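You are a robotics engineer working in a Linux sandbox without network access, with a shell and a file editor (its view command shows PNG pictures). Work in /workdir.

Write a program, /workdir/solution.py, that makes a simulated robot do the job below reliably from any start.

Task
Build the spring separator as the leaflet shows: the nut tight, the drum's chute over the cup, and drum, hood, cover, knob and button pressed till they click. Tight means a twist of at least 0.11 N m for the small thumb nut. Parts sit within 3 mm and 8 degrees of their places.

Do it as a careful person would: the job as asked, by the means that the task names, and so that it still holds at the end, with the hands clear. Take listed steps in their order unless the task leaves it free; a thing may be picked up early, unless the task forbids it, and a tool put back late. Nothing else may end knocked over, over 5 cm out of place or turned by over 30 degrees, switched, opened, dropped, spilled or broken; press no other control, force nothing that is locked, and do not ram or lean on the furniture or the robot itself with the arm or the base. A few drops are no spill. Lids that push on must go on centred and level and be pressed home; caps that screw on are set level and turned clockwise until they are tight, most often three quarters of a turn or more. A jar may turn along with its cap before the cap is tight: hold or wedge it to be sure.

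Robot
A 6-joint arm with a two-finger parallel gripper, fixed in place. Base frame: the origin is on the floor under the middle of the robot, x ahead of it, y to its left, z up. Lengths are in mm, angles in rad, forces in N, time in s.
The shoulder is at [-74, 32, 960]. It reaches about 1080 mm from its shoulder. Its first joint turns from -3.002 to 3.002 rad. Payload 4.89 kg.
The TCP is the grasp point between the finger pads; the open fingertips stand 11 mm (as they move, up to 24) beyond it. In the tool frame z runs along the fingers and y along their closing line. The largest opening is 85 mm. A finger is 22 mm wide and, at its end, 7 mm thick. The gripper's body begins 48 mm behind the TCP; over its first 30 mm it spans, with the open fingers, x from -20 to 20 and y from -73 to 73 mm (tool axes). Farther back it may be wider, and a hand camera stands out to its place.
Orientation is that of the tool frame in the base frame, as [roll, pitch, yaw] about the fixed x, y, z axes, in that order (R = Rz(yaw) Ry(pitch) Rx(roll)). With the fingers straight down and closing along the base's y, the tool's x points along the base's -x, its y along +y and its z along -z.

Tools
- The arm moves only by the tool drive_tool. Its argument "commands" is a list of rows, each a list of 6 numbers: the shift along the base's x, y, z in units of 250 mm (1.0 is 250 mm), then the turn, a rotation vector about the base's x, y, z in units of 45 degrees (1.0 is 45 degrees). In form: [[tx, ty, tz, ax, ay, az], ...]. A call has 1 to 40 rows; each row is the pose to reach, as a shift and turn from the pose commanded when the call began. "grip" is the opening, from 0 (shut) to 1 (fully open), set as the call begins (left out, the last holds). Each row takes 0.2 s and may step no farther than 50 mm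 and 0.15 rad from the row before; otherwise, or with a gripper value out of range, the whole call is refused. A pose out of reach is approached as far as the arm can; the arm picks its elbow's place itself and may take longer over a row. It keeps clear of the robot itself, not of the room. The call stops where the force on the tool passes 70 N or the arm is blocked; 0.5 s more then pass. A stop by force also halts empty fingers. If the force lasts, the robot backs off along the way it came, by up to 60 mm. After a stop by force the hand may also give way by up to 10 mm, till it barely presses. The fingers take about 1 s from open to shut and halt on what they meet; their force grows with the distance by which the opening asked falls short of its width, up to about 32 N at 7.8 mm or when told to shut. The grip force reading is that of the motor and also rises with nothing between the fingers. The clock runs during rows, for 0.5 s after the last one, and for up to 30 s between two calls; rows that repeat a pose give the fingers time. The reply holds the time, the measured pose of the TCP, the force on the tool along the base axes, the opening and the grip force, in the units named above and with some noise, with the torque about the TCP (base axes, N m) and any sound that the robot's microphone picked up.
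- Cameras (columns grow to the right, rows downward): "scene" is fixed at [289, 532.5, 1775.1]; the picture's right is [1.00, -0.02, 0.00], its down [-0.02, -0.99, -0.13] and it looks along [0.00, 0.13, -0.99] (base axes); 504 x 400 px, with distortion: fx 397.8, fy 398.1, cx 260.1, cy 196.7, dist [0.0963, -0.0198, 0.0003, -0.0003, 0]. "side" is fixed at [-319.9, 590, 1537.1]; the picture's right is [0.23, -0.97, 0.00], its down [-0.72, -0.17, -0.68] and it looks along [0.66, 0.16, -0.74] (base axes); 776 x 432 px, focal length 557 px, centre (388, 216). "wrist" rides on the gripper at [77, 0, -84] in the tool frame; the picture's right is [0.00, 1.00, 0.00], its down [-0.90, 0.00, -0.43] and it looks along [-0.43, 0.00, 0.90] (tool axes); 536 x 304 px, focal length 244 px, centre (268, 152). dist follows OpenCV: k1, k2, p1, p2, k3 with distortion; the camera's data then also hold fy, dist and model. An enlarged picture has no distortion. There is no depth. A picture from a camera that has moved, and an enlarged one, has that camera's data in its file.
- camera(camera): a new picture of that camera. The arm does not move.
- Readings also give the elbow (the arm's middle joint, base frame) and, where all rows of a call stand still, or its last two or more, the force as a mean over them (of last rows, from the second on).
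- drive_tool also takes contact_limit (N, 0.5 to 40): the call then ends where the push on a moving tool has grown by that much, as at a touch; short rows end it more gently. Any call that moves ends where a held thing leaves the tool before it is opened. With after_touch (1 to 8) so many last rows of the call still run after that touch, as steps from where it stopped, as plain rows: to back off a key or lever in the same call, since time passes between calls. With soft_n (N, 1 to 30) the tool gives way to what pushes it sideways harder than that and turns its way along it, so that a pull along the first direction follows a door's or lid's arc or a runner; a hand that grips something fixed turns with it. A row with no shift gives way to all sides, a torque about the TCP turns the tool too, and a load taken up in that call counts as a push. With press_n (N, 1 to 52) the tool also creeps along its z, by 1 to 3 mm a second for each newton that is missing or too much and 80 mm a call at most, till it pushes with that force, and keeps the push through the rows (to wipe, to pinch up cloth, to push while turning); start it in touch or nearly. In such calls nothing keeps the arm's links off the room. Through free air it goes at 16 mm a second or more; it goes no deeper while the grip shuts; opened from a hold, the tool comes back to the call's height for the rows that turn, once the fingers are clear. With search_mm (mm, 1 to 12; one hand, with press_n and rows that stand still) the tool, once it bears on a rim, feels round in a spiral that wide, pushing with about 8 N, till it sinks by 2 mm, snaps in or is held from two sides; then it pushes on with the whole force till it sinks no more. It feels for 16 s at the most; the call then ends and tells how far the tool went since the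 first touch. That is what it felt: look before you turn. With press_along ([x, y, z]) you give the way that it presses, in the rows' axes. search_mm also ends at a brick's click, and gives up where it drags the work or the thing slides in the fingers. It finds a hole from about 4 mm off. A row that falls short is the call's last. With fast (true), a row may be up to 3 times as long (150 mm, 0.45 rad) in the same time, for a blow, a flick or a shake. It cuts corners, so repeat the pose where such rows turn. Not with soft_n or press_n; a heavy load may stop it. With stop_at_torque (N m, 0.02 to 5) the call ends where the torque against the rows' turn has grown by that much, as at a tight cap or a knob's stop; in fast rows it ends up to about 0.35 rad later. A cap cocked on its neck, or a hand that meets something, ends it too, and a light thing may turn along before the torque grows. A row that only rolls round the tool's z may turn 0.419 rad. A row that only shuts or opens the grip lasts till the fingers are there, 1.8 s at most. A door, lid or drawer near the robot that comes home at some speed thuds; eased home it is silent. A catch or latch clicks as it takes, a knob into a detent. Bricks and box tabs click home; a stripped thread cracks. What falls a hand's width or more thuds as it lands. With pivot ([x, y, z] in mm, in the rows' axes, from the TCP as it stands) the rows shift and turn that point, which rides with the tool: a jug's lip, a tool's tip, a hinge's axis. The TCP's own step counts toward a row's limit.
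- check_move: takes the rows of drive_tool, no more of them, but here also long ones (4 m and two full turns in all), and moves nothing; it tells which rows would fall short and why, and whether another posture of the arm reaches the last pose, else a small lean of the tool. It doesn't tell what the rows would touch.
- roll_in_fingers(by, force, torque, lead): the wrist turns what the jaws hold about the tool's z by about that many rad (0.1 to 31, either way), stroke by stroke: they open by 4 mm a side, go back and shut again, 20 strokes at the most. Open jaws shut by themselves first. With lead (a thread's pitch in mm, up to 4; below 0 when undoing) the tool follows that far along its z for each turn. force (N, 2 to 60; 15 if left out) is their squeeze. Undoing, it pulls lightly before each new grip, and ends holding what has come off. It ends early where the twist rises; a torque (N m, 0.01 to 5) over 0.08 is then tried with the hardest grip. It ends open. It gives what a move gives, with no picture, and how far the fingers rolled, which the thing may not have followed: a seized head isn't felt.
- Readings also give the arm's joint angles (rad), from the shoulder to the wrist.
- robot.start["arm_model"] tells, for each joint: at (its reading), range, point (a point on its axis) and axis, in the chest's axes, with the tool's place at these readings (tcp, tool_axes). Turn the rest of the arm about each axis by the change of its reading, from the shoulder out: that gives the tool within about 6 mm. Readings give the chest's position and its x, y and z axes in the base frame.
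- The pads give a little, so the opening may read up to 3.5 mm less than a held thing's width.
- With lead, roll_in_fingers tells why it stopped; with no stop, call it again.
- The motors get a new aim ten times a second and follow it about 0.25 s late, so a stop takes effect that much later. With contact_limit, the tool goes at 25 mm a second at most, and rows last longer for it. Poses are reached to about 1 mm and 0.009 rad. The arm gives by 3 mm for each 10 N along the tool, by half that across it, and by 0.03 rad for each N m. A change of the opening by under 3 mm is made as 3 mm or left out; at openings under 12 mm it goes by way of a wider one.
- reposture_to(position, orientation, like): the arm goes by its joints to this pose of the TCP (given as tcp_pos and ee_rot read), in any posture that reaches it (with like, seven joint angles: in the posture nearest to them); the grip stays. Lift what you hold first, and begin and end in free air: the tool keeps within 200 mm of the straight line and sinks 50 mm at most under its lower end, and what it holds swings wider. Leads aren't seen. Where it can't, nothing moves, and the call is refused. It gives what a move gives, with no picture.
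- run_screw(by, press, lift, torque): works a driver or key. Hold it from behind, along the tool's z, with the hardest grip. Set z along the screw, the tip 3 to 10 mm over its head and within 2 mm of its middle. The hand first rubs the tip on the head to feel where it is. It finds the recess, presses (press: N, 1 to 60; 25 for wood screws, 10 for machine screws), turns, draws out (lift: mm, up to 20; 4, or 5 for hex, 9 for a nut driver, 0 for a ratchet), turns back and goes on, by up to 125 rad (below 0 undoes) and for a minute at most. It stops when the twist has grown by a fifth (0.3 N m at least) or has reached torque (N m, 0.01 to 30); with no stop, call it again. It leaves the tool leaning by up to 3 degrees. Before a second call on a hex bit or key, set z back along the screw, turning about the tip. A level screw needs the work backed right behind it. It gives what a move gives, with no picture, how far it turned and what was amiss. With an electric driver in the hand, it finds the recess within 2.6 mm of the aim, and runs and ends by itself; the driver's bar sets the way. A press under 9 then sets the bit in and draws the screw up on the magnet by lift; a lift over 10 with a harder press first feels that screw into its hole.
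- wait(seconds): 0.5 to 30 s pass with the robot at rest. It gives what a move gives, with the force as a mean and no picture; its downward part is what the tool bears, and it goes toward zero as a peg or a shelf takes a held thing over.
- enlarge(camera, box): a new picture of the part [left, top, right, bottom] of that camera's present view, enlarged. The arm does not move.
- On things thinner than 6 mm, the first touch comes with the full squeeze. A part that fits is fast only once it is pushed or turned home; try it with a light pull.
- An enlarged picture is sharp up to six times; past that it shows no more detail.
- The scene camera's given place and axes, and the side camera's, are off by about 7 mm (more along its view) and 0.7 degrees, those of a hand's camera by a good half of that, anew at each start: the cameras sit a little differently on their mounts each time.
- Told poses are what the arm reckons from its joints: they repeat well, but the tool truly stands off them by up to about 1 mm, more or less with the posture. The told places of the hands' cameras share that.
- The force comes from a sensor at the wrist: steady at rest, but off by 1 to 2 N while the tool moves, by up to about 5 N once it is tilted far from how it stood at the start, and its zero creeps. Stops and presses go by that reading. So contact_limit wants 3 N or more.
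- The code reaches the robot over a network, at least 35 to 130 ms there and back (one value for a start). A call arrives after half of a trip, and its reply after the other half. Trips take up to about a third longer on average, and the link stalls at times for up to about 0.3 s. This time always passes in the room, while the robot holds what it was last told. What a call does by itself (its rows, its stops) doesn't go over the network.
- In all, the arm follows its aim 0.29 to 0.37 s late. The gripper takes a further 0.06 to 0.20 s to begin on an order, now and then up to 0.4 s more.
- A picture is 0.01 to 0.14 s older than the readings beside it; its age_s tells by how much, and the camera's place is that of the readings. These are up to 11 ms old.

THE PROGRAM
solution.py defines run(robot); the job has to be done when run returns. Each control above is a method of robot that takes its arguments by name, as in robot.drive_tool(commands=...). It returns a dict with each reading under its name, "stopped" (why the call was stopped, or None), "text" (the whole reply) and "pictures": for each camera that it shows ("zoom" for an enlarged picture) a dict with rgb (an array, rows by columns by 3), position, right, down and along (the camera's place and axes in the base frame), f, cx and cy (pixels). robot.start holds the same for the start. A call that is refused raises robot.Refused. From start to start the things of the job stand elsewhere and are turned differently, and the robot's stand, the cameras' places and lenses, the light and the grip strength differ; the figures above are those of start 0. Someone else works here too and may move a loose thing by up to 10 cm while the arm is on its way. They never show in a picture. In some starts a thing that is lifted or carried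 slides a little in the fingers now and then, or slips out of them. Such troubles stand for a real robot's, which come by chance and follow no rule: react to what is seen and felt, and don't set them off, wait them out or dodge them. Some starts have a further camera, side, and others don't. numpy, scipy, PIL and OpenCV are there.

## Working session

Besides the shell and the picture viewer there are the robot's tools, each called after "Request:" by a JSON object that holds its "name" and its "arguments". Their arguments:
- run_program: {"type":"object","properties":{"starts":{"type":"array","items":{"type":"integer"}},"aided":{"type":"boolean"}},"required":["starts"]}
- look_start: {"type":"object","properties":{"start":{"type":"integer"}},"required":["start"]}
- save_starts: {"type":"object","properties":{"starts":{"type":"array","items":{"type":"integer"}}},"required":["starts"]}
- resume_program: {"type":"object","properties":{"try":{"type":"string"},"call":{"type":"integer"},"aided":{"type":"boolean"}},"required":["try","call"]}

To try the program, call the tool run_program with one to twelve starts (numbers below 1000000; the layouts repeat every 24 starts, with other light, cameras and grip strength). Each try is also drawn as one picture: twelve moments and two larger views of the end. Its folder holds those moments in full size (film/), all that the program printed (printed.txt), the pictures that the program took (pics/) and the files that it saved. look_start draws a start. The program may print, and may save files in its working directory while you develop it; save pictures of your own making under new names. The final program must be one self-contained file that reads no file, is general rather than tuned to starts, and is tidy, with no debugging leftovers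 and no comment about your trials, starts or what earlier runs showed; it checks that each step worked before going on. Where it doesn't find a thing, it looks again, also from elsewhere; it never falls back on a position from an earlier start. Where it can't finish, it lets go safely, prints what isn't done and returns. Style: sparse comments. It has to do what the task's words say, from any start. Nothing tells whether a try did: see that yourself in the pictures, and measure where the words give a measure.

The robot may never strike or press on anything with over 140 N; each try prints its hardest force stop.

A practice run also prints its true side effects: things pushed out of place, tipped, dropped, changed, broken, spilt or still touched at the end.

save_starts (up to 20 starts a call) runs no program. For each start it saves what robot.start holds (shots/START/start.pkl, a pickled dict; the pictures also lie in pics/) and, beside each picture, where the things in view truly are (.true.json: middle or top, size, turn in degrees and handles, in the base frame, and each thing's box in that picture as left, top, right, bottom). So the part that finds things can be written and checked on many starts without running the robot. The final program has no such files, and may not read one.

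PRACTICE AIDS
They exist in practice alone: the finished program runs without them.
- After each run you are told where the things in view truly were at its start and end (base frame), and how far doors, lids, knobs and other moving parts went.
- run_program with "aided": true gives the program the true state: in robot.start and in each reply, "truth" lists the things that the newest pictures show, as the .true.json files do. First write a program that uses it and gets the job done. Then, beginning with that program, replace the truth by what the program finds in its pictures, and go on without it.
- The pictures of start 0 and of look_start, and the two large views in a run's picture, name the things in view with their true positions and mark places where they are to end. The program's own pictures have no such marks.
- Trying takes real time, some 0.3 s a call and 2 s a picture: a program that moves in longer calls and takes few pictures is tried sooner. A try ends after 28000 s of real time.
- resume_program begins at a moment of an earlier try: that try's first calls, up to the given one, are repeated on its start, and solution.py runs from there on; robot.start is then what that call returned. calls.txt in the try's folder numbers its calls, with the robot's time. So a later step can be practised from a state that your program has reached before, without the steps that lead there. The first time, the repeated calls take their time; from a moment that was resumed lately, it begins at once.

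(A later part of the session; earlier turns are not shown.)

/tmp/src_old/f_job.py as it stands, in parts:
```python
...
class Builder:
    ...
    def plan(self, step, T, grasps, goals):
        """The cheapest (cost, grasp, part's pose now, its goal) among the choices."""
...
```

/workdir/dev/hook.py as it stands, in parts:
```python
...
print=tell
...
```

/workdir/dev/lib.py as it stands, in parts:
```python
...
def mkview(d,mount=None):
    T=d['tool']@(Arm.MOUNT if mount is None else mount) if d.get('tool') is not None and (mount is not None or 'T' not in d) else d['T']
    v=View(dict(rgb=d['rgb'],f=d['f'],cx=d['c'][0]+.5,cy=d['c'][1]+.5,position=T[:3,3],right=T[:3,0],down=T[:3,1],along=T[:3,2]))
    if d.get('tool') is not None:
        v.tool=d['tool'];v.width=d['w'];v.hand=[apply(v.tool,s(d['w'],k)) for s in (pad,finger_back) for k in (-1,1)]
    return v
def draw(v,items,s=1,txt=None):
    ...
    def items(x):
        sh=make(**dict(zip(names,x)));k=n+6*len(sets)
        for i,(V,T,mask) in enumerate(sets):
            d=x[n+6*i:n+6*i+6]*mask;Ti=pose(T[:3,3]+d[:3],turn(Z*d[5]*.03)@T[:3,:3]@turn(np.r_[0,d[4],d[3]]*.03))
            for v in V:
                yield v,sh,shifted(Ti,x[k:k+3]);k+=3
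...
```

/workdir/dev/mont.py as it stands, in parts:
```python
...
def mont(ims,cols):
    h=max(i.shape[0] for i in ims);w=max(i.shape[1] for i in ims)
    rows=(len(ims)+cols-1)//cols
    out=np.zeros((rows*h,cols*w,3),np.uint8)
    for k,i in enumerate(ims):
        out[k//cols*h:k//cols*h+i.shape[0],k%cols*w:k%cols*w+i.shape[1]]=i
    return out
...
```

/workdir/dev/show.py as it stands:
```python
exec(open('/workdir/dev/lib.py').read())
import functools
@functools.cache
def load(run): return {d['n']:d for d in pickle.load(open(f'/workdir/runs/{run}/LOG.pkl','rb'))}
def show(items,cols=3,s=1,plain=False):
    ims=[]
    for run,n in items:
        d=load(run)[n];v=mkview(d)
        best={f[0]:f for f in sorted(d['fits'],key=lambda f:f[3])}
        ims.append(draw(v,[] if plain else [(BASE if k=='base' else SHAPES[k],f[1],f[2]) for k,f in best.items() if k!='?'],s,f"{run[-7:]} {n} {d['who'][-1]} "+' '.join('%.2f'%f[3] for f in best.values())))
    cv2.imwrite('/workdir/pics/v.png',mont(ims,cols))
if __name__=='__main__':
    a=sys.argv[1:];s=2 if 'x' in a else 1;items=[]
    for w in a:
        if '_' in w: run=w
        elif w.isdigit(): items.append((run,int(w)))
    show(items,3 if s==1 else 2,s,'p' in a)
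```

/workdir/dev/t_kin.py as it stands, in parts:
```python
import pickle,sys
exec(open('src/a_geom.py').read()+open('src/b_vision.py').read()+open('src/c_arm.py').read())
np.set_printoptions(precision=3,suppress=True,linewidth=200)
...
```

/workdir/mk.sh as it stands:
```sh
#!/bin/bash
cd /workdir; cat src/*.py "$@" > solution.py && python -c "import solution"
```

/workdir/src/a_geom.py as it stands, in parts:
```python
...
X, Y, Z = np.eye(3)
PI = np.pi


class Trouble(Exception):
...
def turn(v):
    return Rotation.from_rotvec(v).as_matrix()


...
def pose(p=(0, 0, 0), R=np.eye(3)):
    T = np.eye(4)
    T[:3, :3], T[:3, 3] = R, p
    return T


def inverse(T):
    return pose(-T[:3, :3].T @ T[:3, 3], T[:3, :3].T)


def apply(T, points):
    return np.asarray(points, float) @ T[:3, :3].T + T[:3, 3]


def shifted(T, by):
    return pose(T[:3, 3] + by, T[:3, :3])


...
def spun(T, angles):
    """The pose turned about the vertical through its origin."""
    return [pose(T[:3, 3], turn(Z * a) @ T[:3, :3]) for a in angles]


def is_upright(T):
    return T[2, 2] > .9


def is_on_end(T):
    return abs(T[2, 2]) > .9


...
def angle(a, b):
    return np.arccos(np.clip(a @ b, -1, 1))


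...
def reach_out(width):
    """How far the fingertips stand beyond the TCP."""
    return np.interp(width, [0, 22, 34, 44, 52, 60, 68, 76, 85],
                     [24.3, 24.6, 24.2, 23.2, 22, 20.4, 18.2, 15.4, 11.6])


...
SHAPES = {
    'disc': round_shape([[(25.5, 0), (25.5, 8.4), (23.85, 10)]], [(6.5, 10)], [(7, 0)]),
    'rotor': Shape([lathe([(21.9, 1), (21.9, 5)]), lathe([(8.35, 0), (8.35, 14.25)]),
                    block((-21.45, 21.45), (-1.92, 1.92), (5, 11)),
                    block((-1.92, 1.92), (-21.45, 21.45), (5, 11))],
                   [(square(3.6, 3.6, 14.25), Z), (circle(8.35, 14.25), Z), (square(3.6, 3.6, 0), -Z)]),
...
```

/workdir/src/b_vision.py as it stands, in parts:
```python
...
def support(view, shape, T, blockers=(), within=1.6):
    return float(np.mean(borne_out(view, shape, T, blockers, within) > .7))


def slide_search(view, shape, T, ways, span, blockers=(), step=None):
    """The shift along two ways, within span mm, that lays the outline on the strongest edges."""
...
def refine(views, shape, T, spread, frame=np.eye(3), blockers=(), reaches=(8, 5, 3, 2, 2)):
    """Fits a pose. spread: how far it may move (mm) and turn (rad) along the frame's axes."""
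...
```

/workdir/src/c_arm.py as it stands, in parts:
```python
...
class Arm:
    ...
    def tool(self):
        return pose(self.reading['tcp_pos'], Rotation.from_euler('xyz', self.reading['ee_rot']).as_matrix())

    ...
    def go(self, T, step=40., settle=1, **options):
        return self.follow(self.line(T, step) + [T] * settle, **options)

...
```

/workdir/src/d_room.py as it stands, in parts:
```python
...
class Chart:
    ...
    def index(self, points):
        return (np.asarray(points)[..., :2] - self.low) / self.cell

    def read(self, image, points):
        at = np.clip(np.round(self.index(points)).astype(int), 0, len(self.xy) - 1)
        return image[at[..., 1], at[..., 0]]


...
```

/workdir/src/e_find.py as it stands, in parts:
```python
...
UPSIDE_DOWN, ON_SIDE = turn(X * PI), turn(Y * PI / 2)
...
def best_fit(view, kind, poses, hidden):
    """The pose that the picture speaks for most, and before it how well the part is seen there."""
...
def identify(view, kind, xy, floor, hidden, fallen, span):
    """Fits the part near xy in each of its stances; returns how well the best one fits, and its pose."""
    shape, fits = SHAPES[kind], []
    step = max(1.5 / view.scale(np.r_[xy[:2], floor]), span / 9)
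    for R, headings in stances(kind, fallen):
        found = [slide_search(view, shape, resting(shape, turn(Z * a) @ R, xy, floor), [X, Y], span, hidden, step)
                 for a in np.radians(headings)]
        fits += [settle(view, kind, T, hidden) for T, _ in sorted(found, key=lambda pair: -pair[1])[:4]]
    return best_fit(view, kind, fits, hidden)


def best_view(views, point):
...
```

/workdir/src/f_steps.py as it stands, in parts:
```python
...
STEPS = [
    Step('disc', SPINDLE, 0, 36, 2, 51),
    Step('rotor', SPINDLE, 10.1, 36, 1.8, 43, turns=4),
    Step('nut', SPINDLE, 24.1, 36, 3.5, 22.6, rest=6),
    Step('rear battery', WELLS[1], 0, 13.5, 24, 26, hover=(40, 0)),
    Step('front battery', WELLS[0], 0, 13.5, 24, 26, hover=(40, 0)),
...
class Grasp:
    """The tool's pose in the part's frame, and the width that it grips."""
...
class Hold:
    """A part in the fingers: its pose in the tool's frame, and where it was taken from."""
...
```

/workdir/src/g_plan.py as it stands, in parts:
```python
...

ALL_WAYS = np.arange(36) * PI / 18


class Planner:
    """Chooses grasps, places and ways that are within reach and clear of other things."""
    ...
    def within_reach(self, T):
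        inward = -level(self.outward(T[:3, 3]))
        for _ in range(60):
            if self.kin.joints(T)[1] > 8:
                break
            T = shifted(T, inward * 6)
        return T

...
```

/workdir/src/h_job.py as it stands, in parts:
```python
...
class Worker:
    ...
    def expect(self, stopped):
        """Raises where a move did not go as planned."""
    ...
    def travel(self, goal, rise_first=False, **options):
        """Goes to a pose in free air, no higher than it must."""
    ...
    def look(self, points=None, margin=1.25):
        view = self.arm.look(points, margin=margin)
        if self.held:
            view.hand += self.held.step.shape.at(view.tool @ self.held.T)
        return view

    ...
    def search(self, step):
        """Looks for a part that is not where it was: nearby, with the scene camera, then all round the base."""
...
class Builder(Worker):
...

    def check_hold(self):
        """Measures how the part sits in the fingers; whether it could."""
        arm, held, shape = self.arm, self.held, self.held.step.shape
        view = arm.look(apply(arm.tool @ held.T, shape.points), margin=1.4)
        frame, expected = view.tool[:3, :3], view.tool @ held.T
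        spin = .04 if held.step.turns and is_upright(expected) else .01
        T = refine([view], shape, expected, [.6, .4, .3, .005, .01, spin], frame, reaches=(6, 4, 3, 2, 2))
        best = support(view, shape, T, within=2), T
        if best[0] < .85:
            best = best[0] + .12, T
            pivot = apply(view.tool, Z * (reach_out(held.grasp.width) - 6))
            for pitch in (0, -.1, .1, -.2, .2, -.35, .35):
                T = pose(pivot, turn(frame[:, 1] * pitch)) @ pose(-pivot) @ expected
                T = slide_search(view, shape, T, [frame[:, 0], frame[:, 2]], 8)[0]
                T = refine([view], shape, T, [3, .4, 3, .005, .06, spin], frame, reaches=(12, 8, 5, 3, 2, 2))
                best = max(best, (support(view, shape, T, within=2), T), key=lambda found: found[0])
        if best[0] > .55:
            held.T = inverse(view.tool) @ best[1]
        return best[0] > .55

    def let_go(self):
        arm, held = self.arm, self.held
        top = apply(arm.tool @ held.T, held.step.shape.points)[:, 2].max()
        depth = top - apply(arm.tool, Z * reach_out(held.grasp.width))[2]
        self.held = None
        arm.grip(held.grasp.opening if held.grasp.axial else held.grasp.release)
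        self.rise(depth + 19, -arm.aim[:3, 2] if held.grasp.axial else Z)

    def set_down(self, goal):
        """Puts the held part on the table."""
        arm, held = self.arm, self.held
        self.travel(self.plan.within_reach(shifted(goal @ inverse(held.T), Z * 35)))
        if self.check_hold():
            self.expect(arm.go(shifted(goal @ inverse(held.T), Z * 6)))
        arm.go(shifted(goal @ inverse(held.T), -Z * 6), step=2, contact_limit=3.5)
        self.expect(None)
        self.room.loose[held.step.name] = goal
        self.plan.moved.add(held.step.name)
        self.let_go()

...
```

View /workdir/pics/v.png

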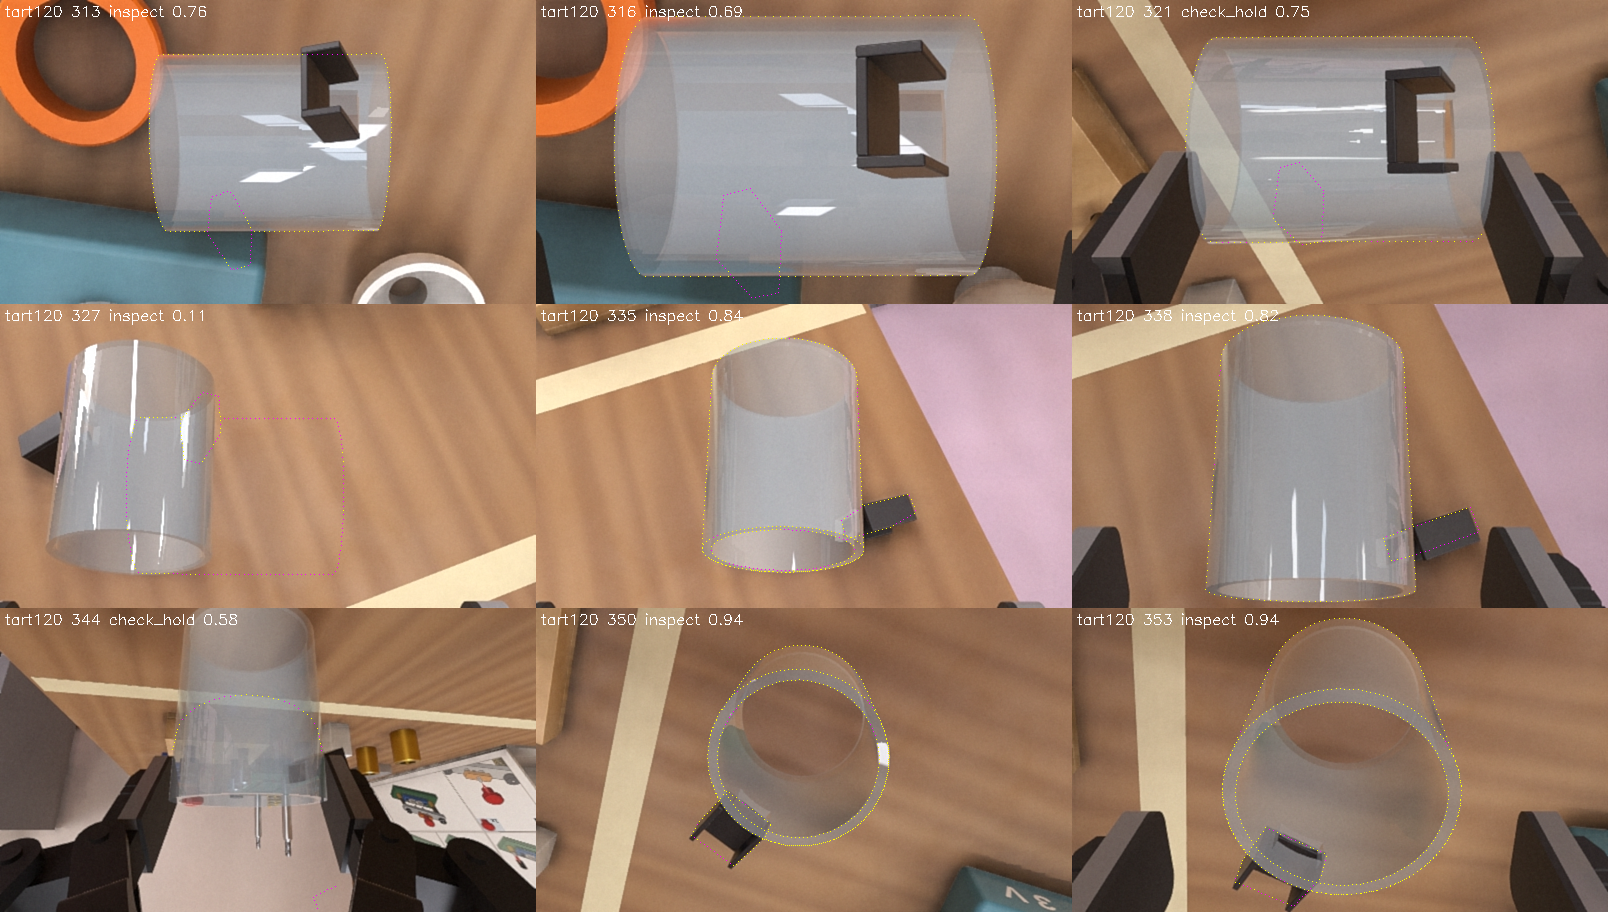

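```bash
cd /workdir && python - <<'EOF'
p='src/e_find.py';s=open(p).read()
s=s.replace('''[:4]]
    return best_fit(view, kind, fits, hidden)
''','''[:4]]
    fit, T = best_fit(view, kind, fits, hidden)
    if kind == 'drum' and fallen and not is_on_end(T):
        rolled = [T @ end @ S for end in (pose(), pose(Z * 72, UPSIDE_DOWN)) for S in spun(pose(), ALL_WAYS)]
        return best_fit(view, kind, [S for S in rolled if S[2, 0] > -.4], hidden)
    return fit, T
''')
open(p,'w').write(s)
p='src/g_plan.py';s=open(p).read()
s=s.replace("ALL_WAYS = np.arange(36) * PI / 18\n\n\n","")
open(p,'w').write(s)
p='src/a_geom.py';s=open(p).read()
s=s.replace("PI = np.pi\n","PI = np.pi\nALL_WAYS = np.arange(36) * PI / 18\n")
open(p,'w').write(s)
p='src/h_job.py';s=open(p).read()
old=s[s.index("    def check_hold"):s.index("    def let_go")]
new='''    def check_hold(self):
        """Measures how the part sits in the fingers; whether it could."""
        held, shape, quality = self.held, self.held.step.shape, 0
        for margin, span, enough in ((1.4, 0, .85), (None, 8, .75), (2.4, 32, 0)):
            if margin:
                view = self.arm.look(apply(self.arm.tool @ held.T, shape.points), margin=margin)
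            fit, T = fit_held(view, held, span)
            if fit > quality + .12 * (quality > .55):
                quality, found = fit, inverse(view.tool) @ T
            if quality > enough:
                break
        if quality > .55:
            held.T = found
        return quality > .55

'''
s=s.replace(old,new)
old=s[s.index("        self.travel(self.plan.within_reach(shifted(goal @ inverse(held.T), Z * 35)))"):s.index("        arm.go(shifted(goal @ inverse(held.T), -Z * 6)")]
new='''        self.travel(self.plan.within_reach(shifted(goal @ inverse(held.T), Z * 45)))
        if self.check_hold():
            self.expect(arm.go(shifted(goal @ inverse(held.T), Z * 36), settle=0))
            arm.go(shifted(goal @ inverse(held.T), Z * 6), step=6, contact_limit=8)
'''
s=s.replace(old,new)
open(p,'w').write(s)
p='src/f_steps.py';s=open(p).read()
s+='''

def fit_held(view, held, span):
    """Fits a held part that may have slid by span mm; returns how well it is seen, and its pose."""
    shape, frame, expected = held.step.shape, view.tool[:3, :3], view.tool @ held.T
    spin = .04 if held.step.turns and is_upright(expected) else .01
    if span:
        pivot = apply(view.tool, Z * (reach_out(held.grasp.width) - 6))
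        tries = [pose(pivot, turn(frame[:, 1] * pitch)) @ pose(-pivot) @ expected
                 for pitch in (0, -.1, .1, -.2, .2, -.35, .35)]
        tries = [slide_search(view, shape, T, [frame[:, 0], frame[:, 2]], span)[0] for T in tries]
        spread, reaches = [3, .4, 3, .005, .06, spin], (12, 8, 5, 3, 2, 2)
    else:
        tries, spread, reaches = [expected], [.6, .4, .3, .005, .01, spin], (6, 4, 3, 2, 2)
    fits = [refine([view], shape, T, spread, frame, reaches=reaches) for T in tries]
    return max(((support(view, shape, T, within=2), T) for T in fits), key=lambda found: found[0])
'''
open(p,'w').write(s)
EOF
cat > /tmp/t.py <<'EOF'
exec(open('/workdir/dev/show.py').read().split("\nif __name")[0])
ims=[]
for run,n in (('017_start120',313),('017_start120',297),('017_start120',335)):
    d=load(run)[n];v=mkview(d);T=d['fits'][-1][1];hid=d['fits'][-1][2]
    f,S=identify(v,'drum',apply(T,SHAPES['drum'].middle),739.5,hid,True,16);print(f,support(v,SHAPES['drum'],S,hid),S[2,0]);ims.append(draw(v,[(SHAPES['drum'],S,hid)]))
for run,n,k,w in (('017_start120',344,9,59.2),('016_start23',260,7,74.),('017_start120',321,9,72.)):
    d=load(run)[n];v=mkview(d);T=d['fits'][0][1]
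    h=Hold(STEPS[k],Grasp(None,w,0),inverse(v.tool)@T,None)
    f,S=fit_held(v,h,32);print(f,S[:3,3]-T[:3,3],np.degrees(angle(S[:3,2],T[:3,2])));ims.append(draw(v,[(STEPS[k].shape,S)]))
cv2.imwrite('/workdir/pics/v.png',mont(ims,3))
EOF
python /tmp/t.py
```

```text
0.7640295779922104 0.776255707762557 0.7917073556498581
0.7346542553742329 0.8787878787878788 -0.3801884151231614
0.7059100513974276 0.8392370572207084 -0.3801884151231614
0.5 [ 1.95  0.1  39.03] 19.400078160612114
0.7585034013605442 [-15.43  13.25 -33.39] 19.42430439448753
0.7849462365591398 [-0.18 -1.23 -6.89] 0.49534564044500073
```

View /workdir/pics/v.png

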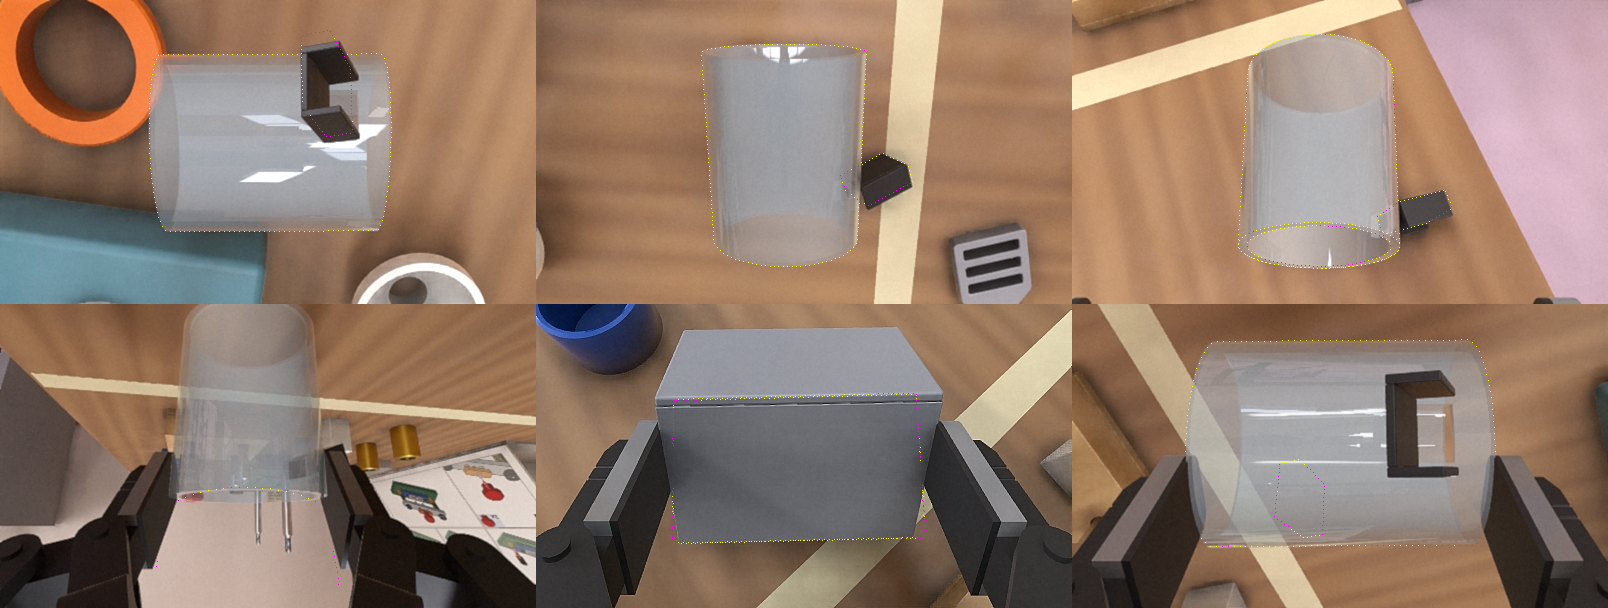

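```bash
cd /workdir && python - <<'EOF'
import re,glob,collections,numpy as np
D=collections.defaultdict(list)
for f in sorted(glob.glob('runs/01[67]_*/log.txt')):
    S=[]
    for l in open(f):
        m=re.match(r'  @(\d+) check_hold (\w+) support ([\d.]+)',l)
        if m: S.append(float(m[3]));k=m[2];n=m[1]
        elif l.startswith('hold'):
            sh=np.array(re.search(r'shift \[(.*?)\]',l)[1].split(),float);tu=np.array(re.search(r'turn \[(.*?)\]',l)[1].split(),float)
            if np.linalg.norm(sh)>2 or np.linalg.norm(tu)>2 or 'False' in l: print(f[5:17],n,k,S[0],max(S),sh,tu)
            else: D[k].append(S[0])
            S=[]
for k,v in D.items(): print(k,len(v),sorted(v)[:6])
EOF
```

```text
016_start16/ 206 cover 0.8 0.99 [-0.2  -0.06  1.23] [-0.02 -2.94 -0.07]
016_start19/ 266 drum 0.61 0.94 [-0.6  -0.07 -0.73] [-0.13 -3.31  0.48]
016_start21/ 53 rotor 0.49 0.99 [0.9  0.13 5.42] [ 0.06  0.05 -0.06]
016_start23/ 260 cover 0.21 0.5 [0. 0. 0.] [0. 0. 0.]
017_start120 114 battery 0.3 0.85 [1.87 0.03 3.74] [0.01 2.16 0.05]
017_start120 321 drum 0.38 0.75 [ 0.39 -0.28  6.99] [ 0.11  1.22 -0.47]
017_start120 344 drum 0.33 0.58 [-8.76 -0.39 -0.02] [ -0.11 -20.18  -0.89]
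017_start122 234 cover 0.71 0.97 [ 0.41 -0.06  3.6 ] [-0.01  1.19  0.15]
017_start125 53 rotor 0.45 0.99 [ 0.25 -0.08  5.8 ] [ 0.05  0.19 -0.29]
017_start126 301 drum 0.54 0.76 [ 0.01  0.11 -3.72] [-0.03  5.    0.16]
017_start130 262 cup 0.24 0.97 [ 0.01 -0.1  -6.54] [ 0.01 -0.05  0.01]
017_start130 298 drum 0.86 0.86 [0.51 0.02 0.62] [ 0.06 -0.37 -2.53]
017_start141 264 cup 0.34 0.99 [ 0.01  0.   -3.86] [-0.02 -0.79  0.01]
disc 20 [0.92, 0.97, 0.99, 0.99, 0.99, 0.99]
rotor 18 [0.96, 0.97, 0.97, 0.97, 0.98, 0.98]
nut 24 [0.88, 0.9, 0.98, 1.0, 1.0, 1.0]
battery 43 [0.9, 0.93, 0.94, 0.95, 0.96, 0.97]
button 20 [0.92, 0.93, 0.94, 0.96, 0.96, 0.96]
knob 20 [0.94, 0.94, 0.94, 0.94, 0.95, 0.95]
cover 50 [0.84, 0.89, 0.89, 0.9, 0.9, 0.92]
cup 17 [0.88, 0.88, 0.89, 0.89, 0.92, 0.94]
drum 42 [0.75, 0.8, 0.8, 0.81, 0.83, 0.83]
ring 20 [0.88, 0.98, 0.99, 0.99, 0.99, 0.99]
hood 19 [0.97, 0.98, 0.99, 0.99, 0.99, 1.0]
hopper 22 [0.89, 0.9, 0.91, 0.92, 0.92, 0.93]
```

```bash
cd /workdir && python - <<'EOF'
p='src/h_job.py';s=open(p).read()
old=s[s.index("    def check_hold"):s.index("    def let_go")]
new='''    def check_hold(self):
        """Measures how the part sits in the fingers; whether it could."""
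        held = self.held
        view = self.arm.look(apply(self.arm.tool @ held.T, held.step.shape.points), margin=1.4)
        quality, T = fit_held(view, held, 0)
        if quality < .85:
            slid = fit_held(view, held, 11)
            quality, T = slid if slid[0] > max(quality + .12, .65) else (quality, T)
        if quality > .6:
            held.T = inverse(view.tool) @ T
        return quality > .6

'''
s=s.replace(old,new)
open(p,'w').write(s)
EOF
./mk.sh dev/hook.py
```

```text
(no output)
```

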